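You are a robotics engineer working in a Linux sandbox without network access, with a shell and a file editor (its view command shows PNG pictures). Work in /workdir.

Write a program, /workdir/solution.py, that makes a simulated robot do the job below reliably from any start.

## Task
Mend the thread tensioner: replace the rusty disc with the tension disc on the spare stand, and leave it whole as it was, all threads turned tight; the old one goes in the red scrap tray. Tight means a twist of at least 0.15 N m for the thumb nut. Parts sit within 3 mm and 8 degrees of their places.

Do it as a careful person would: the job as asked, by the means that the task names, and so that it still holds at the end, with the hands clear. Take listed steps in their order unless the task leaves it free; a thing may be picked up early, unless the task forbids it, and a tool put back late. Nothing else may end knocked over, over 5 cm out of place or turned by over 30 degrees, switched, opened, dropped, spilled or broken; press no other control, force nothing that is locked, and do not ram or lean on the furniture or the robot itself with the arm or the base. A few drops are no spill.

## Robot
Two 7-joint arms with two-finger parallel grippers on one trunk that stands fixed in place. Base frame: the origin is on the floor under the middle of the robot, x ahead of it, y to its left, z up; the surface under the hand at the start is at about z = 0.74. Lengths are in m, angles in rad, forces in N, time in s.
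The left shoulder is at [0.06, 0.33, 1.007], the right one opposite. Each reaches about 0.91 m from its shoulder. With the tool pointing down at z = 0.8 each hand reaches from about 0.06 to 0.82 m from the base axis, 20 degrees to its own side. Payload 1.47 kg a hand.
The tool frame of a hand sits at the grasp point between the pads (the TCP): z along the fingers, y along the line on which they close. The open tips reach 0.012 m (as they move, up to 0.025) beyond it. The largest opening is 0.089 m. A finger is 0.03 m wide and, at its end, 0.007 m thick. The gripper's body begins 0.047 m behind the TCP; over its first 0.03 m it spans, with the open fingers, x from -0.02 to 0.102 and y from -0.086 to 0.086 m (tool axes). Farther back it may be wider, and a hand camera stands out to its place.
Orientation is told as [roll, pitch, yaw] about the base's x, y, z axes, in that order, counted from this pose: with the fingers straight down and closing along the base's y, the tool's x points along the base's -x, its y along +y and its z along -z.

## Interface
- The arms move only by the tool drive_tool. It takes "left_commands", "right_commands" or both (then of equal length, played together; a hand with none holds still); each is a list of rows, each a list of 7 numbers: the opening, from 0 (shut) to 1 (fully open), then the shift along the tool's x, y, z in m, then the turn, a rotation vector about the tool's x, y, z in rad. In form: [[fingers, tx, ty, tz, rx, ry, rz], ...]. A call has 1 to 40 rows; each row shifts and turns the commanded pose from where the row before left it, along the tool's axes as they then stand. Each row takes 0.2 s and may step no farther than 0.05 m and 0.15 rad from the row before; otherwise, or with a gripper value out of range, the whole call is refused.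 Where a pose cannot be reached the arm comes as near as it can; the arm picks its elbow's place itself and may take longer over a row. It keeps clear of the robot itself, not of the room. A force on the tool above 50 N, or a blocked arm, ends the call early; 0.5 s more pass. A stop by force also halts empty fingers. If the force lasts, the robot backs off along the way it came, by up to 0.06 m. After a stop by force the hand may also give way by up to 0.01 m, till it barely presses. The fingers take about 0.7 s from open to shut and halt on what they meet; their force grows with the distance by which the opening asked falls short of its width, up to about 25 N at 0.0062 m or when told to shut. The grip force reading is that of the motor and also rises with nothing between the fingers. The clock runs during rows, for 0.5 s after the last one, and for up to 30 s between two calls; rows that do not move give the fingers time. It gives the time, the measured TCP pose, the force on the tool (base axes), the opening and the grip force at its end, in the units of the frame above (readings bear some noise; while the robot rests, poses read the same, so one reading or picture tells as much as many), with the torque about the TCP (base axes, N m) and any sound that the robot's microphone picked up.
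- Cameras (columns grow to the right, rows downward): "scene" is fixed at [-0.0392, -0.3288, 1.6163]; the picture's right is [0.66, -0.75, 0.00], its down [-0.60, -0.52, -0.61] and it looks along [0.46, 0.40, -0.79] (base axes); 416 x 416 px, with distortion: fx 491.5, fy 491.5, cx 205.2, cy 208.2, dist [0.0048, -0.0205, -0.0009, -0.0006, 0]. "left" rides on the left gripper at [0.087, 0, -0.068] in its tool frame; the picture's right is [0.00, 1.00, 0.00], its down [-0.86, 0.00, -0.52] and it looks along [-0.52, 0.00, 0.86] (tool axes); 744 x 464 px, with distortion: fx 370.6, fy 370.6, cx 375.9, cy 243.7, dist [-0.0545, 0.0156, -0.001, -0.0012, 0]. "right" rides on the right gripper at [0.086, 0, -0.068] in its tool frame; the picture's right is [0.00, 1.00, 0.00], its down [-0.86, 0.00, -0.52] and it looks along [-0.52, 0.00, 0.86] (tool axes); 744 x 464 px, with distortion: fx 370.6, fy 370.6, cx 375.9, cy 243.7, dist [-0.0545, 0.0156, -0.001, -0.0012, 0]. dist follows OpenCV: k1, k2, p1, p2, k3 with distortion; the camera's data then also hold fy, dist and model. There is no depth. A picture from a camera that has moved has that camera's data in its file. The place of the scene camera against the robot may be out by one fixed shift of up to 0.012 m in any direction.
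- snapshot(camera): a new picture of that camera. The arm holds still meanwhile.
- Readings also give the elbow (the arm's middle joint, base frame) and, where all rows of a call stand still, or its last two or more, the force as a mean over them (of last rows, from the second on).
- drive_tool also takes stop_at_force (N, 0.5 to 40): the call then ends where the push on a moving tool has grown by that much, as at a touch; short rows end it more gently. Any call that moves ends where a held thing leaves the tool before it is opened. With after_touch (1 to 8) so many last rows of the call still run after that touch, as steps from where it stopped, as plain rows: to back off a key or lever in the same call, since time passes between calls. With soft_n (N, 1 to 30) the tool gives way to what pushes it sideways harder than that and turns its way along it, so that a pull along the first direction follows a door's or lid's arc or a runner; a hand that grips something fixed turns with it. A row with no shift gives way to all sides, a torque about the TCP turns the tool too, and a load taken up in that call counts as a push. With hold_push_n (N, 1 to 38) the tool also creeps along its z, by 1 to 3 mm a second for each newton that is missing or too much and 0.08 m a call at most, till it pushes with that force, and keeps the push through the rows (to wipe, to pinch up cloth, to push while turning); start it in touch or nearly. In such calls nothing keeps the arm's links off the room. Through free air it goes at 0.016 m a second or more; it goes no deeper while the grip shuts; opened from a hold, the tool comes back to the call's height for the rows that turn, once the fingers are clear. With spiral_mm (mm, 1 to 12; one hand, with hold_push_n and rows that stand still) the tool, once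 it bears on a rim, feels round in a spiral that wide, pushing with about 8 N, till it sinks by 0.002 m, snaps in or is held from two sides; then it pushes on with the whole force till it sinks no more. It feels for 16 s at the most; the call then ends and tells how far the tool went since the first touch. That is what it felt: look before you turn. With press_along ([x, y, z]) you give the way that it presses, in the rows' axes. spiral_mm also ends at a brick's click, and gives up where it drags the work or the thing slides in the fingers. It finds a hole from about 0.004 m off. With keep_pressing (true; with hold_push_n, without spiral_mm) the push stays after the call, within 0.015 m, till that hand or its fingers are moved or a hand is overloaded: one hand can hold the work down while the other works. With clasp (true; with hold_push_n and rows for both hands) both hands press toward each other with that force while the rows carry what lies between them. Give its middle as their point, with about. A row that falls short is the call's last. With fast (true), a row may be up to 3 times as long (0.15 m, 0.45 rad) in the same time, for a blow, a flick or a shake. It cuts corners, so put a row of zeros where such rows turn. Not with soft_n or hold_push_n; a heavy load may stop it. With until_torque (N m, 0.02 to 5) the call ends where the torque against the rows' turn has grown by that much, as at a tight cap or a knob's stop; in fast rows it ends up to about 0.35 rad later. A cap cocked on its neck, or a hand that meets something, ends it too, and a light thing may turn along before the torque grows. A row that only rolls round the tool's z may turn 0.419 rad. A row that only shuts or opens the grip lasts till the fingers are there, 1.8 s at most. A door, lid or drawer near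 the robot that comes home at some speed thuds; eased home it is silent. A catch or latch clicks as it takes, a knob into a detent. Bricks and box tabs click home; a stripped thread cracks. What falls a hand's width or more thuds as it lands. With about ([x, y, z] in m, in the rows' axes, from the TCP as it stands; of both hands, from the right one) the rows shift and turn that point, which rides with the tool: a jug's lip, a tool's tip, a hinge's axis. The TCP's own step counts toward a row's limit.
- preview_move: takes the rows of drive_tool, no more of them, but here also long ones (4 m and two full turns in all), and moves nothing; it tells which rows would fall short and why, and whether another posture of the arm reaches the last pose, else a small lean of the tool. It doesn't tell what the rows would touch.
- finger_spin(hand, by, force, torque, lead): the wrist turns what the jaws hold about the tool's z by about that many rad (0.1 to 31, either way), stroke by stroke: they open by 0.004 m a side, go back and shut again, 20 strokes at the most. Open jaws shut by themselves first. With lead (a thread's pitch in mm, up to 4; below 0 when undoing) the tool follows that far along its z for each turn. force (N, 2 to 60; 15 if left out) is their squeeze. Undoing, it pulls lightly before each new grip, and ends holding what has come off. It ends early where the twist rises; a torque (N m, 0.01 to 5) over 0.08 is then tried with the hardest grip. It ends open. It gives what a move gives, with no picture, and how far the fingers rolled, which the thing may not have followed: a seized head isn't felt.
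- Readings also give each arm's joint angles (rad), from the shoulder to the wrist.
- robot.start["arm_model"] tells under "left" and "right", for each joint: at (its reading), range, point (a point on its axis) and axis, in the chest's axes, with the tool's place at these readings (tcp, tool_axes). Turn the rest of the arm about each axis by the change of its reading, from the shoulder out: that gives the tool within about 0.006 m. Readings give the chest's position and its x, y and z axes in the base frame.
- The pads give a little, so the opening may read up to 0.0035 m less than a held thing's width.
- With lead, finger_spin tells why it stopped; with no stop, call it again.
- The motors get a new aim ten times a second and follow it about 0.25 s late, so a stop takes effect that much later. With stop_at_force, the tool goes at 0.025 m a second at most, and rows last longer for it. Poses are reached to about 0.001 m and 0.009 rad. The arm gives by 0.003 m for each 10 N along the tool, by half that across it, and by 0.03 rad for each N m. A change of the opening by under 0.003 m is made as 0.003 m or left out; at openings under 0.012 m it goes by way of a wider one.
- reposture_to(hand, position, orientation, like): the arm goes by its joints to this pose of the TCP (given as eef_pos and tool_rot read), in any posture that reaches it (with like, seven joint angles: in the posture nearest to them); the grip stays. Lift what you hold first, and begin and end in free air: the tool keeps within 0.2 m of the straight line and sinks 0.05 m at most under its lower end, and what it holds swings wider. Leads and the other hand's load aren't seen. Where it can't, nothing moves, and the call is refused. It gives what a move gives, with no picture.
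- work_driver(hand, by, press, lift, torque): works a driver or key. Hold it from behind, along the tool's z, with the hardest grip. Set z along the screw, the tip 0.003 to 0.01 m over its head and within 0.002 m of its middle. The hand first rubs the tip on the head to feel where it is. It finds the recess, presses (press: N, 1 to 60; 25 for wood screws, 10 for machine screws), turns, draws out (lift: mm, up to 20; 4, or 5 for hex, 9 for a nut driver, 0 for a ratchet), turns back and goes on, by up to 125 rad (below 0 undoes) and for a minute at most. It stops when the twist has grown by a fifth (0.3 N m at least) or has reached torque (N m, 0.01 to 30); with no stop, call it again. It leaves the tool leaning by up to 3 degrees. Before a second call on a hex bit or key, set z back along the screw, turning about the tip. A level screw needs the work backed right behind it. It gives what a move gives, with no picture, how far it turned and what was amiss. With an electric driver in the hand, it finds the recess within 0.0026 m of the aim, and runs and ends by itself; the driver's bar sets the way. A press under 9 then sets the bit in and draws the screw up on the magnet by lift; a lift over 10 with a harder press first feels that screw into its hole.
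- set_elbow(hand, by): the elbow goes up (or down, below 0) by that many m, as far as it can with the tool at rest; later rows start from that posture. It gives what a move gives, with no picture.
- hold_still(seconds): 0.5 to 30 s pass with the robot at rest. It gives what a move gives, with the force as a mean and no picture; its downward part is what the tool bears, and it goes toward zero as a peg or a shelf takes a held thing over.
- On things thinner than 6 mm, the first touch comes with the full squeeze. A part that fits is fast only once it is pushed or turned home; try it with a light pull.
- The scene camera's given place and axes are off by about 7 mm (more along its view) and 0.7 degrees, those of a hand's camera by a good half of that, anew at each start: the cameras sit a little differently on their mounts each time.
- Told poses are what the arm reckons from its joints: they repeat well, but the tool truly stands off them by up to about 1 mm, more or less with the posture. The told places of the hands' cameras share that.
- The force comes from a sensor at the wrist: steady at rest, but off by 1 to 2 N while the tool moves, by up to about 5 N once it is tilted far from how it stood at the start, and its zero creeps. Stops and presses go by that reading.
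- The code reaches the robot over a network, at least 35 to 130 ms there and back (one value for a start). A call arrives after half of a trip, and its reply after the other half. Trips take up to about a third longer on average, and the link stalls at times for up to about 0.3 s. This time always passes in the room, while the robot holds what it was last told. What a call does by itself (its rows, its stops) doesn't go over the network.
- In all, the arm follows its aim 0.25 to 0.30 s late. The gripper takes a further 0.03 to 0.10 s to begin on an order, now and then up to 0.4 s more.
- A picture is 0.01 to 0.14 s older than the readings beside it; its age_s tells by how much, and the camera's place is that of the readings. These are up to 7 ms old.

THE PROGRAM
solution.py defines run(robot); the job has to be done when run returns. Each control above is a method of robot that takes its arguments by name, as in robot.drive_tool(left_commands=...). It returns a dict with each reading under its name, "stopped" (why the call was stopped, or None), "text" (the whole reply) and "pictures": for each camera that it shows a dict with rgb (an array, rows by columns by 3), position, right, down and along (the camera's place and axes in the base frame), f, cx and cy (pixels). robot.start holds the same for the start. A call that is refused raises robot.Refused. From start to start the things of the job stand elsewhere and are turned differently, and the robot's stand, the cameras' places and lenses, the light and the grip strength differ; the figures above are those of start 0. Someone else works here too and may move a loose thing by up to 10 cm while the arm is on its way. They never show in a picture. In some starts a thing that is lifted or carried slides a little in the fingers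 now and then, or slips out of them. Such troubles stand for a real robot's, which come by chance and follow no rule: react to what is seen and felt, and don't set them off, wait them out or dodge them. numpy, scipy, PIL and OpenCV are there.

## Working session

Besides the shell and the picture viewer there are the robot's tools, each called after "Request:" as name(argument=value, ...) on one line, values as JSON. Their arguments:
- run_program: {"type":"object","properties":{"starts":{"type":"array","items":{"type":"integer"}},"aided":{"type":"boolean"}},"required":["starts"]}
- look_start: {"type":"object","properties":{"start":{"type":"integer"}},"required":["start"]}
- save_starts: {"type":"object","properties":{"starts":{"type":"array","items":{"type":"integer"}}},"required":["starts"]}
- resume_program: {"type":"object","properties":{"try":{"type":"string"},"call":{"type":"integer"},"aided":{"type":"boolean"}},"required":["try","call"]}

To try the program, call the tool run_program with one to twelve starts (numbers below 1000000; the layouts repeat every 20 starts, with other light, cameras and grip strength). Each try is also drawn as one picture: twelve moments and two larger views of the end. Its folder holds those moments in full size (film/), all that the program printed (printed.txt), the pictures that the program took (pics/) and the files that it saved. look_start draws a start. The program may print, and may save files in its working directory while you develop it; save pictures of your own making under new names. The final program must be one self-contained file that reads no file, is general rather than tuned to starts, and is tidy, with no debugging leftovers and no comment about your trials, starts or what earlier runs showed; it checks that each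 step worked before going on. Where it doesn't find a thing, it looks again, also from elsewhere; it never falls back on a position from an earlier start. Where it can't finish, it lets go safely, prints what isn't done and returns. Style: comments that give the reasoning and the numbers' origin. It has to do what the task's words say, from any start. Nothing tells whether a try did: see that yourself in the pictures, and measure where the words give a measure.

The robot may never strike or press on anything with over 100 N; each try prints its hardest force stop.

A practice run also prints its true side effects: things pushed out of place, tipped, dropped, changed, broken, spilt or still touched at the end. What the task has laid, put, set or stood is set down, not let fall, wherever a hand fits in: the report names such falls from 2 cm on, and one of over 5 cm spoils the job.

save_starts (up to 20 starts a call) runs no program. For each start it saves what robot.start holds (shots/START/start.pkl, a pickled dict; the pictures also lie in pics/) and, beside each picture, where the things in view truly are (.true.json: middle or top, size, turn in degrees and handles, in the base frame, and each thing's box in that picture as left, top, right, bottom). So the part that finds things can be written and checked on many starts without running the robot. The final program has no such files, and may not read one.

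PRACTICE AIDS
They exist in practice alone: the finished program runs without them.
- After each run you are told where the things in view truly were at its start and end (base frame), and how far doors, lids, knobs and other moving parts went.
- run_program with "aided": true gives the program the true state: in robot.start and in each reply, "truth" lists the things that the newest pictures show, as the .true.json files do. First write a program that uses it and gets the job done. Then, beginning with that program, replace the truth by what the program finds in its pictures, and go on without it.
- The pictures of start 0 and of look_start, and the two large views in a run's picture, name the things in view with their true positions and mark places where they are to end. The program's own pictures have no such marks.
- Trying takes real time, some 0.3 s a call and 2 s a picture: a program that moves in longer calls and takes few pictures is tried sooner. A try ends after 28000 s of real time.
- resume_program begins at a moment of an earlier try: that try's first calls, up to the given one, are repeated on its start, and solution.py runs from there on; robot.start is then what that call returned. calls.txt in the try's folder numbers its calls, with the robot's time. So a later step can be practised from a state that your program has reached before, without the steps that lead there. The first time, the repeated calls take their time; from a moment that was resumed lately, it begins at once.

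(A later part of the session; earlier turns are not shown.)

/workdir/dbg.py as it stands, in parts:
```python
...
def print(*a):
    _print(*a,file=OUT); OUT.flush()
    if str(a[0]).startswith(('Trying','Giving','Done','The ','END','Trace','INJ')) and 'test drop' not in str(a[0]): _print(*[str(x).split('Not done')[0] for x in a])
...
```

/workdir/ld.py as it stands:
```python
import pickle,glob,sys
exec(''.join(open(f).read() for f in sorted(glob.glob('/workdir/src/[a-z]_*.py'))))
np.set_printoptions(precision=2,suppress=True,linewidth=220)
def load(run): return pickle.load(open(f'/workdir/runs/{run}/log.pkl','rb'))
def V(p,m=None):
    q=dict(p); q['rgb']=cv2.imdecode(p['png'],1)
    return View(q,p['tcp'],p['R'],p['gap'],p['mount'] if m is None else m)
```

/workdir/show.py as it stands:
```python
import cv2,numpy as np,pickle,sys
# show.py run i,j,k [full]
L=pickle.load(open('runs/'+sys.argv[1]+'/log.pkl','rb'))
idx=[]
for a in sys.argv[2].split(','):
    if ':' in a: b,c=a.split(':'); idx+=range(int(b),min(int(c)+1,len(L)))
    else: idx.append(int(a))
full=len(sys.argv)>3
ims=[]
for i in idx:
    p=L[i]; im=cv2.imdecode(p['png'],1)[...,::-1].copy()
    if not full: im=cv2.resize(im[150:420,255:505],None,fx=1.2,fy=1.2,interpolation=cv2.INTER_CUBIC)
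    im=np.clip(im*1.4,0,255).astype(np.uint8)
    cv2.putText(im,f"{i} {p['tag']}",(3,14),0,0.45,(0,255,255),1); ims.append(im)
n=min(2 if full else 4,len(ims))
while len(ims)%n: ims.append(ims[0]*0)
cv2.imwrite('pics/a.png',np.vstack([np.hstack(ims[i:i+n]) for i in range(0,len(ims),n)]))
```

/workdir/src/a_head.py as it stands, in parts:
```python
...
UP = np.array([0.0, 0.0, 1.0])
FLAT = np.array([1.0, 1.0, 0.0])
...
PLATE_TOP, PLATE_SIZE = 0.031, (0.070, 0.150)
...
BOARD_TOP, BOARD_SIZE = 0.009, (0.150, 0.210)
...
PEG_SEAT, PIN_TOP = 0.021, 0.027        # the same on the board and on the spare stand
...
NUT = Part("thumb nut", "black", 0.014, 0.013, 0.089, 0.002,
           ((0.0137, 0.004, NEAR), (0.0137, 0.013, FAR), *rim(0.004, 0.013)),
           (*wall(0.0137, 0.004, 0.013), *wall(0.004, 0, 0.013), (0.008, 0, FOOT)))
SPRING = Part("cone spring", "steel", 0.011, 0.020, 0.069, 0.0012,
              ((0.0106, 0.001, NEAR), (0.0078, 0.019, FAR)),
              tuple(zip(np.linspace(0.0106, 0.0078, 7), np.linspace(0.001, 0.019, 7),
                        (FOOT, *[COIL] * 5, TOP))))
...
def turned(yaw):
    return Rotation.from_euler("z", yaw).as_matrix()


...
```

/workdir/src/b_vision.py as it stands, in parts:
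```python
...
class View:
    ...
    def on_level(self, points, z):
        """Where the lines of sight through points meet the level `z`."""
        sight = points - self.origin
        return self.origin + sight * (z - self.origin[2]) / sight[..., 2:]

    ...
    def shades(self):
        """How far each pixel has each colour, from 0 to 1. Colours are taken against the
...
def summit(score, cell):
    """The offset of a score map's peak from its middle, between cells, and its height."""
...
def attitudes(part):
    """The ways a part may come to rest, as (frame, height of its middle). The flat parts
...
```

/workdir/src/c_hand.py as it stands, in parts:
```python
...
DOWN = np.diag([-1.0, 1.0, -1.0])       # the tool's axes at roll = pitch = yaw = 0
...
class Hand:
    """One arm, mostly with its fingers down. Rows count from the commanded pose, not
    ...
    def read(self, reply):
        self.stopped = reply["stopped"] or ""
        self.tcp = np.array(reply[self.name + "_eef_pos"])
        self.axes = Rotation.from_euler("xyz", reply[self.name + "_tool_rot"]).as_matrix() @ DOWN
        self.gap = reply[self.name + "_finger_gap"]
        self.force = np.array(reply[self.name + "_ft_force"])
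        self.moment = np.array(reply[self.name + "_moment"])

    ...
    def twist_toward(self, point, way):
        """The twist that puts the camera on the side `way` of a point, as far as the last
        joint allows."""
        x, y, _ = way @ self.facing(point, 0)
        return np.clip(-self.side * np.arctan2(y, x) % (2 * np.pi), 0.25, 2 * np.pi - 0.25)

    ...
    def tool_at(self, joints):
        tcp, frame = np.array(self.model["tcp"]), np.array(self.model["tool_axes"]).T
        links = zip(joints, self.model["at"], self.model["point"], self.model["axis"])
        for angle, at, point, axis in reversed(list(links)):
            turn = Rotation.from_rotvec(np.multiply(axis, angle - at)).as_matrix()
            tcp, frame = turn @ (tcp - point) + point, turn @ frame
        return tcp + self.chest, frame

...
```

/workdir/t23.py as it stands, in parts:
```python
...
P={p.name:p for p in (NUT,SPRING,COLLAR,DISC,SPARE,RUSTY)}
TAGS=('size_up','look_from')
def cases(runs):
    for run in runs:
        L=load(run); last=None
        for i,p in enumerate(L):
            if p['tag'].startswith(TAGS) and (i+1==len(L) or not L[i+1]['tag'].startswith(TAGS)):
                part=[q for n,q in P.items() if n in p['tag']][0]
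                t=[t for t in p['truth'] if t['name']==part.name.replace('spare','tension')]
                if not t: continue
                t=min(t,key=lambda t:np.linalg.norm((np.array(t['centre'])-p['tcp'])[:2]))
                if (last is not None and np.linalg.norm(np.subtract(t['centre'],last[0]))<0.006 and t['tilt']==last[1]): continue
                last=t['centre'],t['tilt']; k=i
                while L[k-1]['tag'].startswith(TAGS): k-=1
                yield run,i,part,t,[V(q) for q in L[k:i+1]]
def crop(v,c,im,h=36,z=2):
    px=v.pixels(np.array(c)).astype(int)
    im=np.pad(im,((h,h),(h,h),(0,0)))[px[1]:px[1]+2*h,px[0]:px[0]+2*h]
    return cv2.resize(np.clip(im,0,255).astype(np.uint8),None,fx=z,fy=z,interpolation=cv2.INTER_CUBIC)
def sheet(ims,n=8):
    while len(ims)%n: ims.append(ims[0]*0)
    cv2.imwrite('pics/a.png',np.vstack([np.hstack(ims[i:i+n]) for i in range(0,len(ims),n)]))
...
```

View /workdir/pics/a.png

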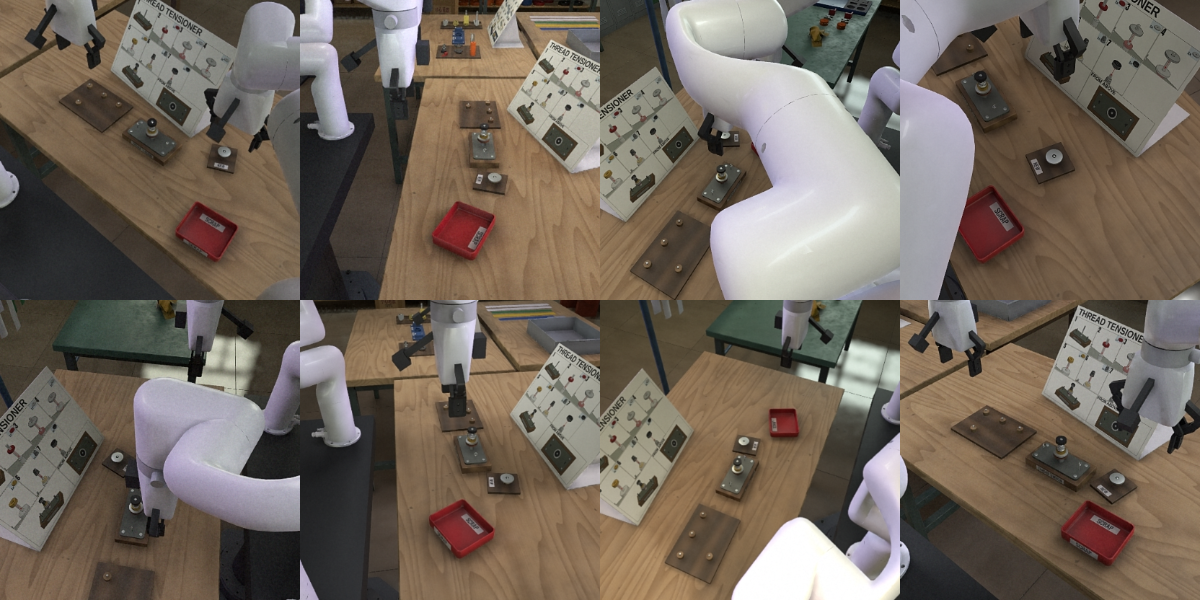

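```bash
cd /workdir && cat > t26.py <<'E'
from ld import *
s=pickle.load(open(sorted(glob.glob('shots/*/start.pkl'))[0],'rb'))
class R: start=s
h=Hand(R,'left')
def pts(j):
    m=h.model; P=np.array(m['point'])[[3,5]].copy(); out=[]
    for n,p in zip((3,5),P):
        for k in reversed(range(n)):
            t=Rotation.from_rotvec(np.multiply(m['axis'][k],j[k]-m['at'][k])).as_matrix(); p=t@(p-m['point'][k])+m['point'][k]
        out.append(p+h.chest)
    return out
for beta in (107,125):
  for like in ([0,0.6,0,2.4,-1.2,-1.2,0],[0,0.6,-0.6,2.4,1.2,1.5,-2.5]):
    print(beta,like)
    for post in ((0.43,0.06),(0.43,0.21),(0.58,0.06),(0.58,0.21)):
      for z in (0.765,):
        to=np.array([post[0]-0.12,post[1]+0.09,z]); axes=turned(np.radians(beta))@DOWN@Rotation.from_euler('y',np.radians(68)).as_matrix()
        def miss(j):
            t,f=h.tool_at(j); return np.r_[t-to,0.2*Rotation.from_matrix(f@axes.T).as_rotvec(),0.001*(j-like)]
        f=least_squares(miss,like); print('  ',post,f.x,*pts(f.x),'%.4f'%np.linalg.norm(f.fun[:6]))
E
python3 t26.py
```

```text
107 [0, 0.6, 0, 2.4, -1.2, -1.2, 0]
   (0.43, 0.06) [-0.1   1.   -0.14  2.76 -1.32 -1.41 -0.6 ] [0.33 0.37 1.12] [0.2  0.38 0.8 ] 0.0000
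   (0.43, 0.21) [-0.43  1.   -0.4   2.48 -1.87 -1.4  -0.41] [0.3  0.46 1.12] [0.21 0.53 0.79] 0.0000
   (0.58, 0.06) [-0.09  0.96 -0.1   2.24 -1.41 -1.27 -0.05] [0.33 0.36 1.13] [0.38 0.39 0.79] 0.0000
   (0.58, 0.21) [-0.28  1.05 -0.3   2.01 -1.71 -1.46  0.07] [0.32 0.42 1.11] [0.39 0.55 0.79] 0.0000
107 [0, 0.6, -0.6, 2.4, 1.2, 1.5, -2.5]
   (0.43, 0.06) [ 0.31  0.3  -0.34  2.91  1.85  1.3  -3.16] [0.19 0.31 1.27] [0.25 0.34 0.93] 0.0000
   (0.43, 0.21) [-0.04  0.44 -0.63  2.72  1.26  1.44 -3.16] [0.22 0.37 1.25] [0.25 0.49 0.93] 0.0000
   (0.58, 0.06) [ 0.3   0.49 -0.32  2.47  1.82  1.28 -2.89] [0.24 0.29 1.24] [0.38 0.34 0.93] 0.0000
   (0.58, 0.21) [ 0.03  0.59 -0.49  2.34  1.45  1.48 -2.9 ] [0.26 0.35 1.23] [0.38 0.49 0.93] 0.0000
125 [0, 0.6, 0, 2.4, -1.2, -1.2, 0]
   (0.43, 0.06) [ 0.03  1.17  0.01  2.89 -0.86 -1.78 -0.71] [0.35 0.32 1.07] [0.13 0.33 0.8 ] 0.0000
   (0.43, 0.21) [-0.5   1.05 -0.38  2.71 -1.61 -1.48 -0.62] [0.3  0.48 1.11] [0.13 0.48 0.8 ] 0.0000
   (0.58, 0.06) [-0.04  0.93 -0.03  2.51 -0.95 -1.37 -0.25] [0.33 0.34 1.14] [0.3  0.35 0.79] 0.0000
   (0.58, 0.21) [-0.34  0.97 -0.24  2.33 -1.42 -1.4  -0.11] [0.31 0.43 1.13] [0.31 0.51 0.79] 0.0000
125 [0, 0.6, -0.6, 2.4, 1.2, 1.5, -2.5]
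   (0.43, 0.06) [ 0.34  0.26 -0.23  3.06  2.32  1.34 -3.23] [0.18 0.3  1.28] [0.2  0.32 0.93] 0.0000
   (0.43, 0.21) [-0.03  0.38 -0.68  2.9   1.51  1.42 -3.21] [0.2  0.37 1.26] [0.2  0.47 0.93] 0.0000
   (0.58, 0.06) [ 0.38  0.41 -0.28  2.64  2.24  1.2  -2.97] [0.22 0.28 1.26] [0.33 0.31 0.93] 0.0000
   (0.58, 0.21) [ 0.09  0.49 -0.51  2.56  1.77  1.38 -2.94] [0.24 0.34 1.24] [0.33 0.46 0.93] 0.0000
```

```bash
cd /workdir && sed -i 's/for beta in (107,125):/for beta in (100,):/; s/for like in (.*/for like in ([-1,0.8,0,2.6,1.5,1.3,-2.7],[-1.2,0.8,0.3,2.6,1.2,1.3,-2.6],[0,0.6,-1.2,2.6,1.2,1.5,-2.5],[-0.6,0.8,-0.5,2.6,1.2,1.5,-2.5]):/; s/for z in (0.765,)/for z in (0.765,0.92)/' t26.py && python3 t26.py
```

```text
100 [-1, 0.8, 0, 2.6, 1.5, 1.3, -2.7]
   (0.43, 0.06) [-0.57  0.35  0.46  2.83  1.62  1.04 -3.15] [0.19 0.39 1.27] [0.28 0.35 0.93] 0.0000
   (0.43, 0.06) [-0.43 -0.58  0.32  3.01  1.45  1.4  -2.44] [-0.04  0.27  1.28] [0.23 0.35 1.07] 0.0000
   (0.43, 0.21) [-0.81  0.38  0.13  2.67  1.01  1.2  -3.03] [0.17 0.44 1.26] [0.27 0.5  0.93] 0.0000
   (0.43, 0.21) [-0.87 -0.26  0.13  2.76  0.91  1.59 -2.64] [0.05 0.31 1.3 ] [0.24 0.49 1.07] 0.0000
   (0.58, 0.06) [-0.46  0.55  0.43  2.39  1.5   0.97 -2.87] [0.24 0.4  1.23] [0.41 0.34 0.93] 0.0000
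   (0.58, 0.06) [-0.52  0.01  0.48  2.51  1.44  1.19 -2.47] [0.11 0.33 1.3 ] [0.38 0.35 1.07] 0.0000
   (0.58, 0.21) [-0.65  0.57  0.21  2.28  1.12  1.19 -2.79] [0.23 0.44 1.23] [0.4  0.49 0.92] 0.0000
   (0.58, 0.21) [-0.73  0.13  0.26  2.36  1.09  1.42 -2.5 ] [0.13 0.38 1.29] [0.38 0.49 1.07] 0.0000
100 [-1.2, 0.8, 0.3, 2.6, 1.2, 1.3, -2.6]
   (0.43, 0.06) [-0.85  0.42  0.71  2.83  1.57  0.92 -3.16] [0.19 0.42 1.26] [0.28 0.35 0.93] 0.0000
   (0.43, 0.06) [-0.55 -0.61  0.44  3.01  1.48  1.47 -2.45] [-0.04  0.24  1.27] [0.23 0.35 1.07] 0.0000
   (0.43, 0.21) [-1.11  0.4   0.4   2.69  0.94  1.11 -2.97] [0.15 0.46 1.26] [0.26 0.5  0.93] 0.0000
   (0.43, 0.21) [-1.06 -0.27  0.31  2.76  0.93  1.63 -2.66] [0.06 0.3  1.3 ] [0.24 0.49 1.07] 0.0000
   (0.58, 0.06) [-0.71  0.63  0.67  2.4   1.41  0.82 -2.85] [0.24 0.44 1.22] [0.4  0.34 0.92] 0.0000
   (0.58, 0.06) [-0.78  0.01  0.73  2.51  1.43  1.18 -2.47] [0.11 0.33 1.3 ] [0.38 0.35 1.07] 0.0000
   (0.58, 0.21) [-0.92  0.62  0.48  2.29  1.01  1.07 -2.73] [0.21 0.48 1.22] [0.39 0.49 0.92] 0.0000
   (0.58, 0.21) [-1.    0.14  0.54  2.36  1.06  1.39 -2.48] [0.13 0.39 1.29] [0.38 0.5  1.07] 0.0000
100 [0, 0.6, -1.2, 2.6, 1.2, 1.5, -2.5]
   (0.43, 0.06) [ 0.58  0.38 -0.61  2.84  1.74  1.4  -3.12] [0.2  0.27 1.26] [0.27 0.35 0.93] 0.0000
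   (0.43, 0.06) [ 0.28 -0.6  -0.36  3.03  1.29  1.03 -2.37] [-0.05  0.38  1.28] [0.22 0.35 1.06] 0.0000
   (0.43, 0.21) [ 0.18  0.56 -0.8   2.64  1.24  1.58 -3.19] [0.25 0.33 1.24] [0.28 0.5  0.93] 0.0000
   (0.43, 0.21) [ 1.09  0.76 -1.91  2.7   1.12  2.15 -2.94] [0.19 0.19 1.23] [0.26 0.5  1.08] 0.0000
   (0.58, 0.06) [ 0.53  0.59 -0.58  2.4   1.74  1.45 -2.85] [0.25 0.25 1.23] [0.4  0.34 0.92] 0.0000
   (0.58, 0.06) [ 0.58  0.01 -0.63  2.51  1.44  1.19 -2.47] [0.11 0.33 1.3 ] [0.38 0.35 1.07] 0.0000
   (0.58, 0.21) [ 0.21  0.71 -0.69  2.25  1.43  1.66 -2.91] [0.28 0.32 1.2 ] [0.41 0.49 0.93] 0.0000
   (0.58, 0.21) [ 0.39  0.2  -0.9   2.34  1.18  1.57 -2.56] [0.16 0.33 1.29] [0.38 0.49 1.07] 0.0000
100 [-0.6, 0.8, -0.5, 2.6, 1.2, 1.5, -2.5]
   (0.43, 0.06) [-0.08  0.31 -0.    2.83  1.67  1.19 -3.14] [0.2  0.34 1.27] [0.28 0.35 0.93] 0.0000
   (0.43, 0.06) [-0.14 -0.55  0.05  3.02  1.39  1.25 -2.42] [-0.05  0.31  1.28] [0.22 0.35 1.07] 0.0000
   (0.43, 0.21) [-0.36  0.39 -0.29  2.66  1.1   1.33 -3.1 ] [0.2  0.4  1.26] [0.27 0.5  0.93] 0.0000
   (0.43, 0.21) [-0.48 -0.27 -0.26  2.77  0.86  1.52 -2.59] [0.03 0.33 1.3 ] [0.23 0.49 1.07] 0.0000
   (0.58, 0.06) [-0.04  0.5  -0.    2.39  1.6   1.17 -2.88] [0.25 0.34 1.24] [0.41 0.34 0.93] 0.0000
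   (0.58, 0.06) [-0.07  0.01  0.03  2.51  1.44  1.19 -2.47] [0.11 0.33 1.3 ] [0.38 0.35 1.07] 0.0000
   (0.58, 0.21) [-0.27  0.57 -0.19  2.26  1.25  1.37 -2.86] [0.25 0.39 1.23] [0.4  0.49 0.93] 0.0000
   (0.58, 0.21) [-0.27  0.13 -0.21  2.35  1.12  1.47 -2.52] [0.14 0.36 1.29] [0.38 0.49 1.07] 0.0000
```

```bash
cd /workdir && cat >> t26.py <<'E'
print('-----')
for name in ('left','right'):
  h=Hand(R,name)
  for beta in (-90,-103):
    for post in ((0.43,0.06),(0.43,0.21),(0.58,0.06),(0.58,0.21)):
        spot=np.array([post[0]-0.12,post[1]+0.09,0]); tw=h.twist_toward(spot,-np.array([np.cos(np.radians(beta)),np.sin(np.radians(beta)),0]))
        x,y,_=spot-h.shoulder; j=np.array([-h.side*np.arctan2(y,x),0.2,0,2.0,0,1.0,tw-np.pi]); out=[]
        for z,tl in [(0.89,0)]+[(0.89,t) for t in np.linspace(5,68,12)]+[(z,68) for z in np.linspace(0.88,0.765,6)]:
            to=spot+z*UP; axes=turned(np.radians(beta))@DOWN@Rotation.from_euler('y',np.radians(tl)).as_matrix(); like=j
            def miss(j):
                t,f=h.tool_at(j); return np.r_[t-to,0.2*Rotation.from_matrix(f@axes.T).as_rotvec(),0.001*(j-like)]
            f=least_squares(miss,like); j=f.x; out.append(j)
        print(name,beta,post,'%.1f'%tw,j,*pts(j),'maxj7 %.2f'%abs(np.array(out)[:,6]).max(),'%.4f'%np.linalg.norm(f.fun[:6]))
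E
python3 t26.py | sed -n '/-----/,$p'
```

```text
-----
left -90 (0.43, 0.06) 5.3 [ 0.81  0.71  0.23  1.99 -0.6   1.65  3.  ] [0.21 0.16 1.2 ] [ 0.3  -0.05  0.93] maxj7 3.00 0.0000
left -90 (0.43, 0.21) 4.8 [ 0.14  0.59  0.61  2.41 -0.95  1.58  3.15] [0.25 0.27 1.23] [0.31 0.1  0.93] maxj7 3.15 0.0000
left -90 (0.58, 0.06) 5.1 [ 0.8   0.9   0.    1.59 -0.7   1.68  2.71] [0.24 0.14 1.15] [ 0.43 -0.05  0.92] maxj7 2.71 0.0000
left -90 (0.58, 0.21) 4.8 [ 0.4   0.69  0.17  2.02 -0.99  1.51  2.82] [0.27 0.23 1.2 ] [0.44 0.1  0.92] maxj7 2.82 0.0000
left -103 (0.43, 0.06) 5.1 [ 0.8   0.66  0.31  2.11 -0.76  1.61  3.01] [0.2  0.16 1.21] [ 0.25 -0.04  0.93] maxj7 3.01 0.0000
left -103 (0.43, 0.21) 4.6 [ 0.01  0.62  0.8   2.53 -1.13  1.64  3.2 ] [0.26 0.29 1.22] [0.27 0.1  0.93] maxj7 3.20 0.0000
left -103 (0.58, 0.06) 4.9 [ 0.82  0.8   0.04  1.79 -0.87  1.55  2.72] [0.23 0.15 1.17] [ 0.38 -0.04  0.92] maxj7 2.72 0.0000
left -103 (0.58, 0.21) 4.6 [ 0.35  0.62  0.25  2.19 -1.19  1.44  2.85] [0.25 0.25 1.22] [0.39 0.11 0.92] maxj7 2.85 0.0000
right -90 (0.43, 0.06) 2.7 [ 0.77  0.53  0.11  2.32  2.33  0.94 -2.96] [ 0.2  -0.19  1.23] [ 0.3  -0.05  0.93] maxj7 2.96 0.0000
right -90 (0.43, 0.21) 2.8 [ 0.19  1.51  1.09  1.96 -0.16 -0.54 -1.29] [ 0.34 -0.23  1.  ] [0.24 0.06 0.84] maxj7 1.29 0.0000
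right -90 (0.58, 0.06) 2.4 [ 0.18  0.83  0.54  1.91  1.82  0.64 -2.79] [ 0.3  -0.26  1.17] [ 0.43 -0.05  0.92] maxj7 2.79 0.0000
right -90 (0.58, 0.21) 2.6 [ 1.12  2.32  0.53 -0.79  0.71  0.87 -1.27] [ 0.12 -0.15  0.78] [0.39 0.06 0.84] maxj7 1.27 0.0000
right -103 (0.43, 0.06) 2.9 [ 0.91  0.5   0.06  2.39  2.71  0.94 -3.05] [ 0.17 -0.18  1.24] [ 0.26 -0.04  0.93] maxj7 3.05 0.0000
right -103 (0.43, 0.21) 3.0 [ 0.71  1.13  0.5   1.92 -0.22 -0.91 -0.44] [ 0.26 -0.13  1.09] [0.22 0.06 0.79] maxj7 0.44 0.0000
right -103 (0.58, 0.06) 2.7 [-0.38  1.71  1.31  2.14  0.31 -0.5  -2.02] [ 0.35 -0.39  0.95] [ 0.34 -0.05  0.89] maxj7 2.02 0.0000
right -103 (0.58, 0.21) 2.8 [ 1.13  2.42  0.33 -0.84  0.66  0.57 -0.98] [ 0.11 -0.18  0.76] [0.34 0.08 0.82] maxj7 0.98 0.0000
```

```bash
cd /workdir && cat > t27.py <<'E'
exec(open('t26.py').read().split('for beta in (100')[0])
for beta,tilt,roll,off in ((90,60,0,(-0.12,0.09)),(100,60,0,(-0.12,0.09)),(100,60,0.2,(-0.12,0.09)),(100,60,-0.2,(-0.12,0.09)),(-90,60,0,(-0.12,0.09)),(90,68,0,(0.02,0.44))):
    print(beta,tilt,roll,off)
    for post in ((0.43,0.06),(0.43,0.21),(0.58,0.06),(0.58,0.21)):
        spot=np.array([post[0]+off[0],post[1]+off[1],0]); tw=h.twist_toward(spot,-np.array([np.cos(np.radians(beta)),np.sin(np.radians(beta)),0]))
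        x,y,_=spot-h.shoulder; j=np.array([-h.side*np.arctan2(y,x),0.2,0,2.0,0,1.0,tw-np.pi]); out=[]
        for z,tl in [(0.89,0)]+[(0.89,t) for t in np.linspace(5,tilt,12)]+[(z,tilt) for z in np.linspace(0.88,0.765,6)]:
            to=spot+z*UP; axes=turned(np.radians(beta))@DOWN@Rotation.from_euler('YZ',[np.radians(tl),roll*tl/tilt]).as_matrix(); like=j
            def miss(j):
                t,f=h.tool_at(j); return np.r_[t-to,0.2*Rotation.from_matrix(f@axes.T).as_rotvec(),0.001*(j-like)]
            f=least_squares(miss,like); j=f.x; out.append(j)
        print('  ',post,'%.1f'%tw,j,*pts(j),'maxj7 %.2f j4 %.2f'%(abs(np.array(out)[:,6]).max(),np.array(out)[:,3].max()))
E
python3 t27.py; python3 - <<'E'
from ld import *
L=load('019_start101'); ix=[i for i,p in enumerate(L) if 'tension disc' in p['tag']]; print([(i,L[i]['tag'][:8]) for i in ix])
E
```

```text
90 60 0 (-0.12, 0.09)
   (0.43, 0.06) 2.2 [ 1.69 -0.92 -1.9   2.89  0.66  0.25 -2.48] [0.14 0.57 1.17] [0.26 0.33 0.94] maxj7 2.48 j4 2.98
   (0.43, 0.21) 1.7 [ 0.34  0.46 -0.86  2.62  1.13  1.44 -3.1 ] [0.22 0.31 1.25] [0.31 0.48 0.95] maxj7 3.10 j4 2.89
   (0.58, 0.06) 2.0 [ 0.2   0.48 -0.2   2.32  1.43  1.16 -2.75] [0.24 0.3  1.24] [0.43 0.33 0.95] maxj7 2.75 j4 2.41
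   (0.58, 0.21) 1.6 [-0.16  0.54 -0.23  2.2   1.1   1.32 -2.79] [0.25 0.37 1.23] [0.43 0.48 0.95] maxj7 2.79 j4 2.42
100 60 0 (-0.12, 0.09)
   (0.43, 0.06) 2.4 [ 1.57 -1.12 -1.95  3.01  0.44 -0.04 -2.31] [0.11 0.6  1.12] [0.22 0.33 0.93] maxj7 2.31 j4 3.12
   (0.43, 0.21) 1.9 [ 1.23 -0.64 -2.    2.82  0.47  0.69 -2.54] [0.04 0.53 1.23] [0.24 0.47 0.94] maxj7 2.54 j4 2.94
   (0.58, 0.06) 2.2 [ 0.28  0.43 -0.26  2.42  1.64  1.11 -2.78] [0.23 0.3  1.25] [0.4  0.32 0.95] maxj7 2.78 j4 2.51
   (0.58, 0.21) 1.8 [-0.11  0.49 -0.29  2.31  1.27  1.27 -2.8 ] [0.24 0.36 1.24] [0.4  0.47 0.95] maxj7 2.80 j4 2.46
100 60 0.2 (-0.12, 0.09)
   (0.43, 0.06) 2.4 [ 1.57 -1.12 -1.97  3.01  0.36 -0.04 -2.46] [0.11 0.6  1.12] [0.22 0.33 0.93] maxj7 2.46 j4 3.13
   (0.43, 0.21) 1.9 [ 1.19 -0.69 -1.99  2.82  0.39  0.67 -2.68] [0.03 0.54 1.22] [0.23 0.47 0.94] maxj7 2.68 j4 2.94
   (0.58, 0.06) 2.2 [ 0.29  0.43 -0.27  2.42  1.64  1.11 -2.98] [0.23 0.3  1.25] [0.4  0.32 0.95] maxj7 2.98 j4 2.51
   (0.58, 0.21) 1.8 [-0.1   0.49 -0.3   2.31  1.27  1.27 -3.  ] [0.24 0.36 1.24] [0.4  0.47 0.95] maxj7 3.00 j4 2.46
100 60 -0.2 (-0.12, 0.09)
   (0.43, 0.06) 2.4 [ 1.58 -1.12 -1.93  3.    0.52 -0.04 -2.17] [0.11 0.6  1.12] [0.23 0.32 0.94] maxj7 2.17 j4 3.12
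   (0.43, 0.21) 1.9 [ 1.27 -0.59 -2.02  2.81  0.55  0.72 -2.39] [0.05 0.52 1.24] [0.24 0.47 0.94] maxj7 2.39 j4 2.94
   (0.58, 0.06) 2.2 [ 0.28  0.43 -0.26  2.42  1.64  1.11 -2.58] [0.23 0.3  1.25] [0.4  0.32 0.95] maxj7 2.58 j4 2.51
   (0.58, 0.21) 1.8 [-0.11  0.49 -0.29  2.31  1.26  1.27 -2.6 ] [0.24 0.37 1.24] [0.4  0.47 0.95] maxj7 2.60 j4 2.46
-90 60 0 (-0.12, 0.09)
   (0.43, 0.06) 5.3 [ 0.76  0.59  0.24  2.09 -0.59  1.51  2.98] [0.2  0.18 1.22] [ 0.3  -0.03  0.95] maxj7 2.98 j4 2.71
   (0.43, 0.21) 4.8 [ 0.06  0.45  0.64  2.5  -0.93  1.42  3.08] [0.22 0.29 1.25] [0.31 0.12 0.95] maxj7 3.08 j4 2.87
   (0.58, 0.06) 5.1 [ 0.76  0.8   0.02  1.7  -0.68  1.54  2.7 ] [0.24 0.16 1.17] [ 0.43 -0.03  0.95] maxj7 2.70 j4 2.28
   (0.58, 0.21) 4.8 [ 0.34  0.59  0.18  2.1  -0.97  1.38  2.78] [0.25 0.25 1.22] [0.43 0.12 0.95] maxj7 2.78 j4 2.41
90 68 0 (0.02, 0.44)
   (0.43, 0.06) 1.2 [-0.78  0.87 -0.03  1.66  0.72  1.66 -2.74] [0.24 0.51 1.16] [0.42 0.7  0.92] maxj7 2.74 j4 2.33
   (0.43, 0.21) 0.9 [-1.04  1.33  0.14  0.8   0.51  2.02 -2.53] [0.22 0.58 1.03] [0.41 0.86 0.92] maxj7 2.53 j4 2.03
   (0.58, 0.06) 1.3 [-0.77  1.27  0.24  0.96  0.66  1.73 -2.35] [0.28 0.53 1.05] [0.55 0.71 0.91] maxj7 2.35 j4 1.75
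   (0.58, 0.21) 1.0 [-1.    1.6   0.9   0.4   0.    1.86 -2.14] [0.25 0.55 0.96] [0.48 0.82 0.91] maxj7 2.24 j4 1.42
[(138, 'check_gr'), (141, 'retrieve'), (142, 'retrieve'), (143, 'look_fro'), (144, 'look_fro'), (145, 'look_fro'), (146, 'look_fro'), (147, 'check_gr'), (150, 'check_gr'), (151, 'let_go t')]
```

```bash
cd /workdir && python3 show.py 019_start101 143,144,145,146,151,61,78,96
```

```text
(no output)
```

View /workdir/pics/a.png

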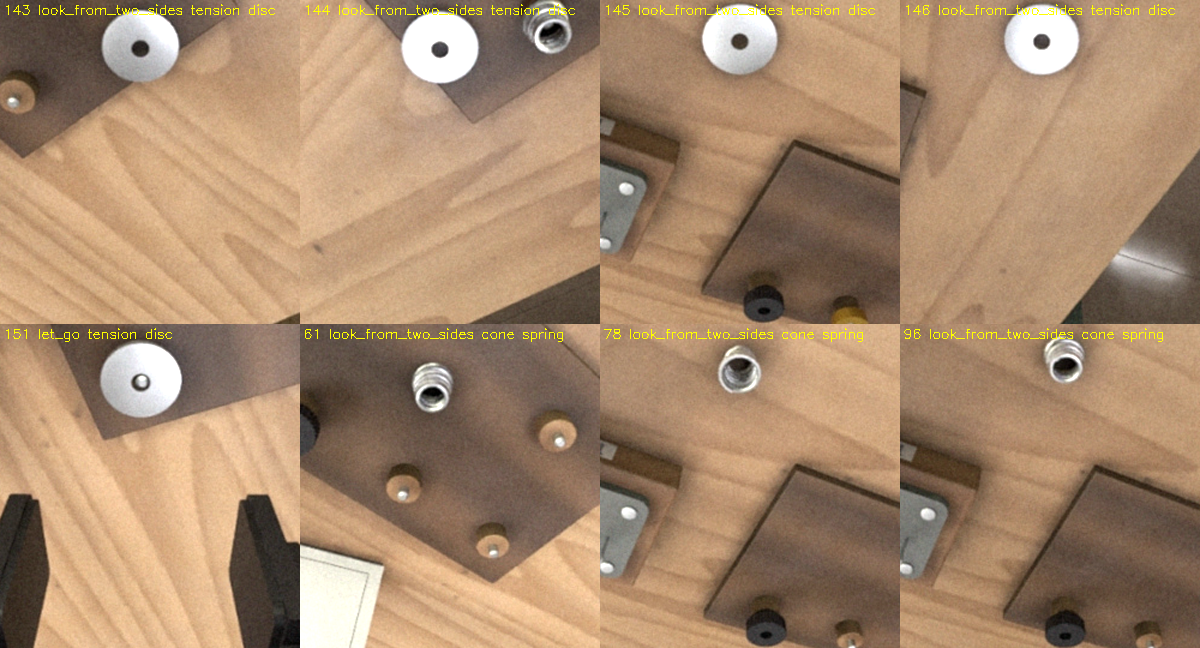

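```bash
cd /workdir && cat > t28.py <<'E'
from t23 import *
ims=[]
for run in ('018_start101','019_start101'):
    L=load(run)
    for i,p in enumerate(L):
        if p['tag'].startswith(('let_go tension','check_grasp tension')) and len(ims)<(3 if run[2]=='8' else 6):
            t=min([t for t in p['truth'] if t['name']=='tension disc'],key=lambda t:np.linalg.norm(np.array(t['centre'])-p['tcp']))
            if run[2]=='9' and t['tilt']<90: continue
            v=V(p); a=crop(v,t['centre'],v.picture['rgb'][...,::-1]*1.0,h=66,z=1.5); cv2.putText(a,f"{run[:3]} {p['tag'][:6]} {t['tilt']}",(2,12),0,0.45,(0,255,255)); ims.append(a)
sheet(ims,6)
E
python3 t28.py
```

```text
(no output)
```

View /workdir/pics/a.png

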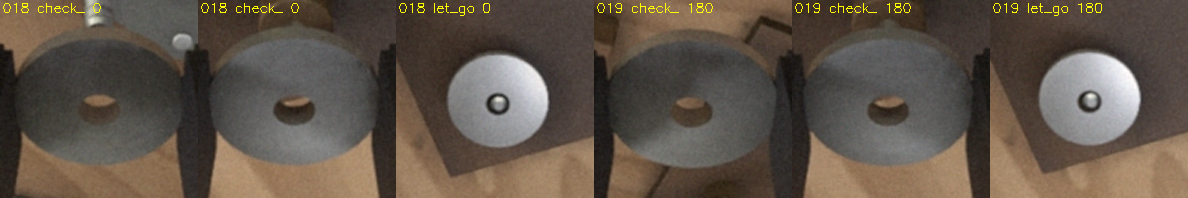

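```bash
cd /workdir && cat > t29.py <<'E'
from t23 import *
import time,os
OPT=dict(coil=1,band=0.0,eps=0.25,gate=0.35,pw=1,out=0.002)
def vis(part, frame, eye):
    angles = np.linspace(0, 2 * np.pi, 32, endpoint=False)
    outward, axis = np.c_[np.cos(angles), np.sin(angles)] @ frame.T[:2], frame[:, 2]
    points, ways = [], []
    for radius, height, face in part.rings:
        if face==0 and not OPT['coil'] and abs(axis[2])>0.9: continue
        shows = (face * axis @ eye > 0) | (outward @ eye > 0) & (radius > 0.65 * part.radius)
        points.append((height - part.height / 2) * axis + radius * outward[shows])
        ways.append(np.cross(axis, outward[shows]))
    return np.vstack(points), np.vstack(ways)
def fa(views, part, floor):
    cell, size, margin = 0.0005, 89, 54
    ways = np.arange(16) * np.pi / 16
    @cache
    def charts(view, rest):
        middle, half = floor + rest * UP, (size // 2 + margin) * cell
        chart = cv2.GaussianBlur(np.sqrt(view.chart(middle, half, cell)), (0, 0), 0.8)
        x, y = np.gradient(chart, axis=(0, 1))
        across = np.array([np.linalg.norm(np.cos(way) * y - np.sin(way) * x, axis=2) for way in ways])
        along = np.roll(across, len(ways) // 2, axis=0)
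        colour = cv2.GaussianBlur(view.chart(middle, half, cell, view.shades[part.colour]), (0, 0), 10)
        e=across[0]+along[0]
        return (across - along) / (across + along + OPT['eps']), colour[margin:-margin, margin:-margin],e/(e+OPT['eps'])
    found = []
    for frame, rest in attitudes(part):
        middle, score = floor + rest * UP, 0
        for view in views:
            edges, colour, busy = charts(view, rest)
            points, runs = vis(part, frame, view.origin - middle)
            at, ahead = (view.on_level(middle + points + step * runs, middle[2]) for step in (0, 1e-4))
            which = np.round(np.arctan2(*(ahead - at).T[1::-1]) / ways[1]).astype(int) % len(ways)
            cells = np.round((at - middle)[:, :2] / cell).astype(int) + margin
            fit = sum(edges[k, i:i + size, j:j + size] for k, (i, j) in zip(which, cells))/ np.sqrt(100 * len(cells))
            if OPT['band']:
                m=np.zeros((2*margin+1,)*2,np.uint8); cv2.fillConvexPoly(m,cv2.convexHull(cells[:,::-1].astype(np.int32)),1)
                d=cv2.distanceTransform(1-m,cv2.DIST_L2,3)*cell; band=((d>0.001)&(d<0.001+OPT['out'])).astype(np.float32)
                calm=1-cv2.matchTemplate(busy.astype(np.float32),band/band.sum(),cv2.TM_CCORR)
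                fit=fit*calm**OPT['band']
            score += fit  * np.minimum(colour / OPT['gate'], 1)**OPT['pw']
        shift, best = summit(score / len(views), cell)
        found.append((best, floor + shift, rest, frame[:, 2]))
    return found
if __name__=='__main__':
  runs=sorted(r for r in os.listdir('runs') if r[:3] in sys.argv[1].split(','))
  C=[c for c in cases(runs) if np.abs(np.array(c[3]['centre'])-c[4][-1].tcp)[:2].max()<0.019]
  from multiprocessing import Pool
  def one(k):
    run,i,part,t,vs=C[k]; near=vs[-1].tcp*FLAT+0.7404*UP
    res=[r for lv in (0,BOARD_TOP,PEG_SEAT,PLATE_TOP) for r in fa(vs[:2],part,near+lv*UP)]
    def tilt(r): return np.degrees(np.arccos(np.clip(r[3][2],-1,1)))
    def err(r): return np.linalg.norm(r[1]+r[2]*UP-t['centre'])*1000
    good=[r for r in res if abs(tilt(r)-t['tilt'])<25 and abs(r[1][2]+r[2]-t['centre'][2])<0.004 or part not in (NUT,SPRING) and abs(tilt(r)+t['tilt']-180)<25 and err(r)<4]
    if not good: return part.name,t['tilt'],0,0,99,run,i
    g=max(good,key=lambda r:r[0]); b=max((r for r in res if not any(r is q for q in good)),key=lambda r:r[0])
    return part.name,t['tilt'],g[0],g[0]/b[0],err(g),run,i
  for o in sys.argv[2:]:
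    base=dict(OPT); OPT.update(eval('dict(%s)'%o)); print('==',o)
    with Pool(8) as p: R=p.map(one,range(len(C)))
    for key in sorted({(r[0],round(r[1]/45)*45) for r in R}):
        q=np.array([r[2:5] for r in R if (r[0],round(r[1]/45)*45)==key])
        print('  %-13s %3d n=%2d score min %.2f  ratio min %.2f med %.2f  err max %.1f med %.1f'%(*key,len(q),q[:,0].min(),q[:,1].min(),np.median(q[:,1]),q[:,2].max(),np.median(q[:,2])))
    OPT.update(base)
E
nproc; OMP_NUM_THREADS=1 python3 t29.py 017,018,019 "" "coil=0" "band=2" "band=2,coil=0" "band=1,coil=0,eps=0.6"
```

```text
2
== 
  brass collar    0 n= 1 score min 0.00  ratio min nan med nan  err max 30.2 med 30.2
  cone spring     0 n= 8 score min 0.00  ratio min 0.01 med 1.12  err max 19.4 med 1.0
  cone spring    90 n= 8 score min 0.28  ratio min 1.02 med 1.23  err max 4.7 med 1.5
  cone spring   180 n= 1 score min 0.56  ratio min 1.29 med 1.29  err max 0.6 med 0.6
  tension disc    0 n= 2 score min 0.68  ratio min 1.89 med 1.90  err max 0.9 med 0.8
  thumb nut       0 n= 9 score min 0.00  ratio min nan med nan  err max 31.2 med 1.3
  thumb nut      45 n= 1 score min 0.45  ratio min 1.25 med 1.25  err max 1.7 med 1.7
  thumb nut      90 n= 1 score min 0.23  ratio min 1.02 med 1.02  err max 10.0 med 10.0
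  thumb nut     180 n= 3 score min 0.00  ratio min nan med nan  err max 30.8 med 1.0
== coil=0
  brass collar    0 n= 1 score min 0.00  ratio min nan med nan  err max 30.2 med 30.2
  cone spring     0 n= 8 score min 0.00  ratio min 0.01 med 1.41  err max 19.0 med 1.0
  cone spring    90 n= 8 score min 0.28  ratio min 1.03 med 1.23  err max 4.7 med 1.5
  cone spring   180 n= 1 score min 0.40  ratio min 1.30 med 1.30  err max 0.7 med 0.7
  tension disc    0 n= 2 score min 0.68  ratio min 1.89 med 1.90  err max 0.9 med 0.8
  thumb nut       0 n= 9 score min 0.00  ratio min nan med nan  err max 31.2 med 1.3
  thumb nut      45 n= 1 score min 0.45  ratio min 1.25 med 1.25  err max 1.7 med 1.7
  thumb nut      90 n= 1 score min 0.23  ratio min 1.02 med 1.02  err max 10.0 med 10.0
  thumb nut     180 n= 3 score min 0.00  ratio min nan med nan  err max 30.8 med 1.0
== band=2
  brass collar    0 n= 1 score min 0.00  ratio min nan med nan  err max 30.2 med 30.2
  cone spring     0 n= 8 score min 0.00  ratio min 0.02 med 1.04  err max 19.4 med 1.2
  cone spring    90 n= 8 score min 0.06  ratio min 0.89 med 1.22  err max 2.5 med 1.0
  cone spring   180 n= 1 score min 0.15  ratio min 1.41 med 1.41  err max 0.6 med 0.6
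  tension disc    0 n= 2 score min 0.14  ratio min 1.50 med 1.62  err max 1.0 med 0.9
  thumb nut       0 n= 9 score min 0.00  ratio min nan med nan  err max 31.2 med 1.4
  thumb nut      45 n= 1 score min 0.08  ratio min 1.10 med 1.10  err max 1.9 med 1.9
  thumb nut      90 n= 1 score min 0.05  ratio min 1.00 med 1.00  err max 10.1 med 10.1
  thumb nut     180 n= 3 score min 0.00  ratio min nan med nan  err max 30.8 med 1.1
== band=2,coil=0
  brass collar    0 n= 1 score min 0.00  ratio min nan med nan  err max 30.2 med 30.2
  cone spring     0 n= 8 score min 0.00  ratio min 0.03 med 1.22  err max 19.0 med 1.1
  cone spring    90 n= 8 score min 0.06  ratio min 0.89 med 1.22  err max 2.5 med 1.0
  cone spring   180 n= 1 score min 0.11  ratio min 1.67 med 1.67  err max 0.8 med 0.8
  tension disc    0 n= 2 score min 0.14  ratio min 1.50 med 1.62  err max 1.0 med 0.9
  thumb nut       0 n= 9 score min 0.00  ratio min nan med nan  err max 31.2 med 1.4
  thumb nut      45 n= 1 score min 0.08  ratio min 1.10 med 1.10  err max 1.9 med 1.9
  thumb nut      90 n= 1 score min 0.05  ratio min 1.00 med 1.00  err max 10.1 med 10.1
  thumb nut     180 n= 3 score min 0.00  ratio min nan med nan  err max 30.8 med 1.1
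== band=1,coil=0,eps=0.6
  brass collar    0 n= 1 score min 0.00  ratio min nan med nan  err max 30.2 med 30.2
  cone spring     0 n= 8 score min 0.00  ratio min 0.01 med 1.37  err max 19.7 med 1.1
  cone spring    90 n= 8 score min 0.15  ratio min 0.99 med 1.24  err max 2.5 med 1.3
  cone spring   180 n= 1 score min 0.24  ratio min 1.74 med 1.74  err max 0.7 med 0.7
  tension disc    0 n= 2 score min 0.38  ratio min 1.88 med 1.96  err max 0.9 med 0.8
  thumb nut       0 n= 9 score min 0.00  ratio min nan med nan  err max 31.2 med 1.4
  thumb nut      45 n= 1 score min 0.23  ratio min 1.21 med 1.21  err max 1.8 med 1.8
  thumb nut      90 n= 1 score min 0.11  ratio min 1.02 med 1.02  err max 10.0 med 10.0
  thumb nut     180 n= 3 score min 0.00  ratio min nan med nan  err max 30.8 med 1.0/workdir/t29.py:58: RuntimeWarning: invalid value encountered in scalar divide
  return part.name,t['tilt'],g[0],g[0]/b[0],err(g),run,i
/workdir/t29.py:58: RuntimeWarning: invalid value encountered in scalar divide
  return part.name,t['tilt'],g[0],g[0]/b[0],err(g),run,i
/workdir/t29.py:58: RuntimeWarning: invalid value encountered in scalar divide
  return part.name,t['tilt'],g[0],g[0]/b[0],err(g),run,i
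/workdir/t29.py:58: RuntimeWarning: invalid value encountered in scalar divide
  return part.name,t['tilt'],g[0],g[0]/b[0],err(g),run,i
/workdir/t29.py:58: RuntimeWarning: invalid value encountered in scalar divide
  return part.name,t['tilt'],g[0],g[0]/b[0],err(g),run,i
/workdir/t29.py:58: RuntimeWarning: invalid value encountered in scalar divide
  return part.name,t['tilt'],g[0],g[0]/b[0],err(g),run,i
/workdir/t29.py:58: RuntimeWarning: invalid value encountered in scalar divide
  return part.name,t['tilt'],g[0],g[0]/b[0],err(g),run,i
/workdir/t29.py:58: RuntimeWarning: invalid value encountered in scalar divide
  return part.name,t['tilt'],g[0],g[0]/b[0],err(g),run,i
/workdir/t29.py:58: RuntimeWarning: invalid value encountered in scalar divide
  return part.name,t['tilt'],g[0],g[0]/b[0],err(g),run,i
/workdir/t29.py:58: RuntimeWarning: invalid value encountered in scalar divide
  return part.name,t['tilt'],g[0],g[0]/b[0],err(g),run,i
/workdir/t29.py:58: RuntimeWarning: invalid value encountered in scalar divide
  return part.name,t['tilt'],g[0],g[0]/b[0],err(g),run,i
/workdir/t29.py:58: RuntimeWarning: invalid value encountered in scalar divide
  return part.name,t['tilt'],g[0],g[0]/b[0],err(g),run,i
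/workdir/t29.py:58: RuntimeWarning: invalid value encountered in scalar divide
  return part.name,t['tilt'],g[0],g[0]/b[0],err(g),run,i
/workdir/t29.py:58: RuntimeWarning: invalid value encountered in scalar divide
  return part.name,t['tilt'],g[0],g[0]/b[0],err(g),run,i
/workdir/t29.py:58: RuntimeWarning: invalid value encountered in scalar divide
  return part.name,t['tilt'],g[0],g[0]/b[0],err(g),run,i
```

```bash
cd /workdir && python3 - <<'E'
t=open('t23.py').read()
i=t.index('def cases'); j=t.index('def crop')
t=t[:i]+'''def cases(runs):
    for run in runs:
        L=load(run); last=None; i=0
        while i+1<len(L):
            if not (L[i]['tag'].startswith(TAGS) and L[i+1]['tag'].startswith(TAGS)): i+=1; continue
            p=L[i+1]; i+=2
            if run[:3]=='017' and i<len(L) and L[i]['tag'].startswith(TAGS) and np.linalg.norm(L[i]['tcp']-p['tcp'])<0.003 and not (i+1<len(L) and L[i+1]['tag'].startswith(TAGS)): pass
            part=[q for n,q in P.items() if n in p['tag']][0]
            t=[t for t in p['truth'] if t['name']==part.name.replace('spare','tension')]
            if not t: continue
            t=min(t,key=lambda t:np.linalg.norm((np.array(t['centre'])-p['tcp'])[:2]))
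            if (last is not None and np.linalg.norm(np.subtract(t['centre'],last[0]))<0.002 and t['tilt']==last[1]): continue
            last=t['centre'],t['tilt']
            yield run,i-1,part,t,[V(L[i-2]),V(p)]
'''+t[j:]
open('t23.py','w').write(t)
t=open('t29.py').read().replace("Pool(8)","Pool(2)").replace("if np.abs(","if c[2] in (SPRING,NUT) and np.abs(").replace("<0.019]","<0.021]"); open('t29.py','w').write(t)
E
OMP_NUM_THREADS=1 python3 t29.py 017,018,019 "" "coil=0" "band=1,coil=0,eps=0.6" "coil=0,eps=0.6,gate=0.7,pw=0.5" "band=1,coil=0,eps=1.2,gate=0.7,pw=0.5" 2>&1 | cut -c1-110
```

```text
== 
  cone spring     0 n= 9 score min 0.42  ratio min 0.95 med 1.12  err max 1.3 med 0.9
  cone spring    90 n=20 score min 0.28  ratio min 0.97 med 1.20  err max 5.6 med 1.0
  cone spring   180 n= 3 score min 0.32  ratio min 0.86 med 0.99  err max 1.8 med 0.9
  thumb nut       0 n=11 score min 0.51  ratio min 1.28 med 1.41  err max 1.8 med 1.1
  thumb nut      45 n= 1 score min 0.45  ratio min 1.25 med 1.25  err max 1.7 med 1.7
  thumb nut      90 n= 1 score min 0.23  ratio min 1.02 med 1.02  err max 10.0 med 10.0
  thumb nut     180 n= 5 score min 0.52  ratio min 1.16 med 1.22  err max 1.1 med 1.0
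== coil=0
  cone spring     0 n= 9 score min 0.32  ratio min 1.05 med 1.41  err max 1.2 med 1.0
  cone spring    90 n=20 score min 0.28  ratio min 0.97 med 1.20  err max 5.6 med 1.0
  cone spring   180 n= 3 score min 0.22  ratio min 1.10 med 1.30  err max 0.9 med 0.7
  thumb nut       0 n=11 score min 0.51  ratio min 1.28 med 1.41  err max 1.8 med 1.1
  thumb nut      45 n= 1 score min 0.45  ratio min 1.25 med 1.25  err max 1.7 med 1.7
  thumb nut      90 n= 1 score min 0.23  ratio min 1.02 med 1.02  err max 10.0 med 10.0
  thumb nut     180 n= 5 score min 0.52  ratio min 1.16 med 1.22  err max 1.1 med 1.0
== band=1,coil=0,eps=0.6
  cone spring     0 n= 9 score min 0.16  ratio min 0.95 med 1.36  err max 1.3 med 1.0
  cone spring    90 n=20 score min 0.15  ratio min 0.97 med 1.19  err max 5.6 med 1.0
  cone spring   180 n= 3 score min 0.12  ratio min 1.20 med 1.29  err max 1.0 med 0.7
  thumb nut       0 n=11 score min 0.28  ratio min 1.34 med 1.63  err max 1.8 med 1.1
  thumb nut      45 n= 1 score min 0.23  ratio min 1.21 med 1.21  err max 1.8 med 1.8
  thumb nut      90 n= 1 score min 0.11  ratio min 1.02 med 1.02  err max 10.0 med 10.0
  thumb nut     180 n= 5 score min 0.26  ratio min 1.19 med 1.21  err max 1.1 med 1.0
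== coil=0,eps=0.6,gate=0.7,pw=0.5
  cone spring     0 n= 9 score min 0.22  ratio min 1.09 med 1.35  err max 1.2 med 0.9
  cone spring    90 n=20 score min 0.17  ratio min 0.99 med 1.23  err max 5.6 med 1.1
  cone spring   180 n= 3 score min 0.16  ratio min 1.11 med 1.32  err max 0.9 med 0.7
  thumb nut       0 n=11 score min 0.37  ratio min 1.26 med 1.46  err max 1.7 med 1.1
  thumb nut      45 n= 1 score min 0.34  ratio min 1.27 med 1.27  err max 1.7 med 1.7
  thumb nut      90 n= 1 score min 0.14  ratio min 1.05 med 1.05  err max 1.3 med 1.3
  thumb nut     180 n= 5 score min 0.42  ratio min 1.19 med 1.23  err max 1.1 med 1.0
== band=1,coil=0,eps=1.2,gate=0.7,pw=0.5
  cone spring     0 n= 9 score min 0.13  ratio min 1.01 med 1.26  err max 1.3 med 1.0
  cone spring    90 n=20 score min 0.10  ratio min 0.98 med 1.24  err max 5.6 med 1.0
  cone spring   180 n= 3 score min 0.10  ratio min 1.29 med 1.38  err max 1.0 med 0.7
  thumb nut       0 n=11 score min 0.23  ratio min 1.31 med 1.62  err max 1.7 med 1.1
  thumb nut      45 n= 1 score min 0.20  ratio min 1.24 med 1.24  err max 1.7 med 1.7
  thumb nut      90 n= 1 score min 0.08  ratio min 1.06 med 1.06  err max 1.3 med 1.3
  thumb nut     180 n= 5 score min 0.23  ratio min 1.21 med 1.23  err max 1.1 med 1.0
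```

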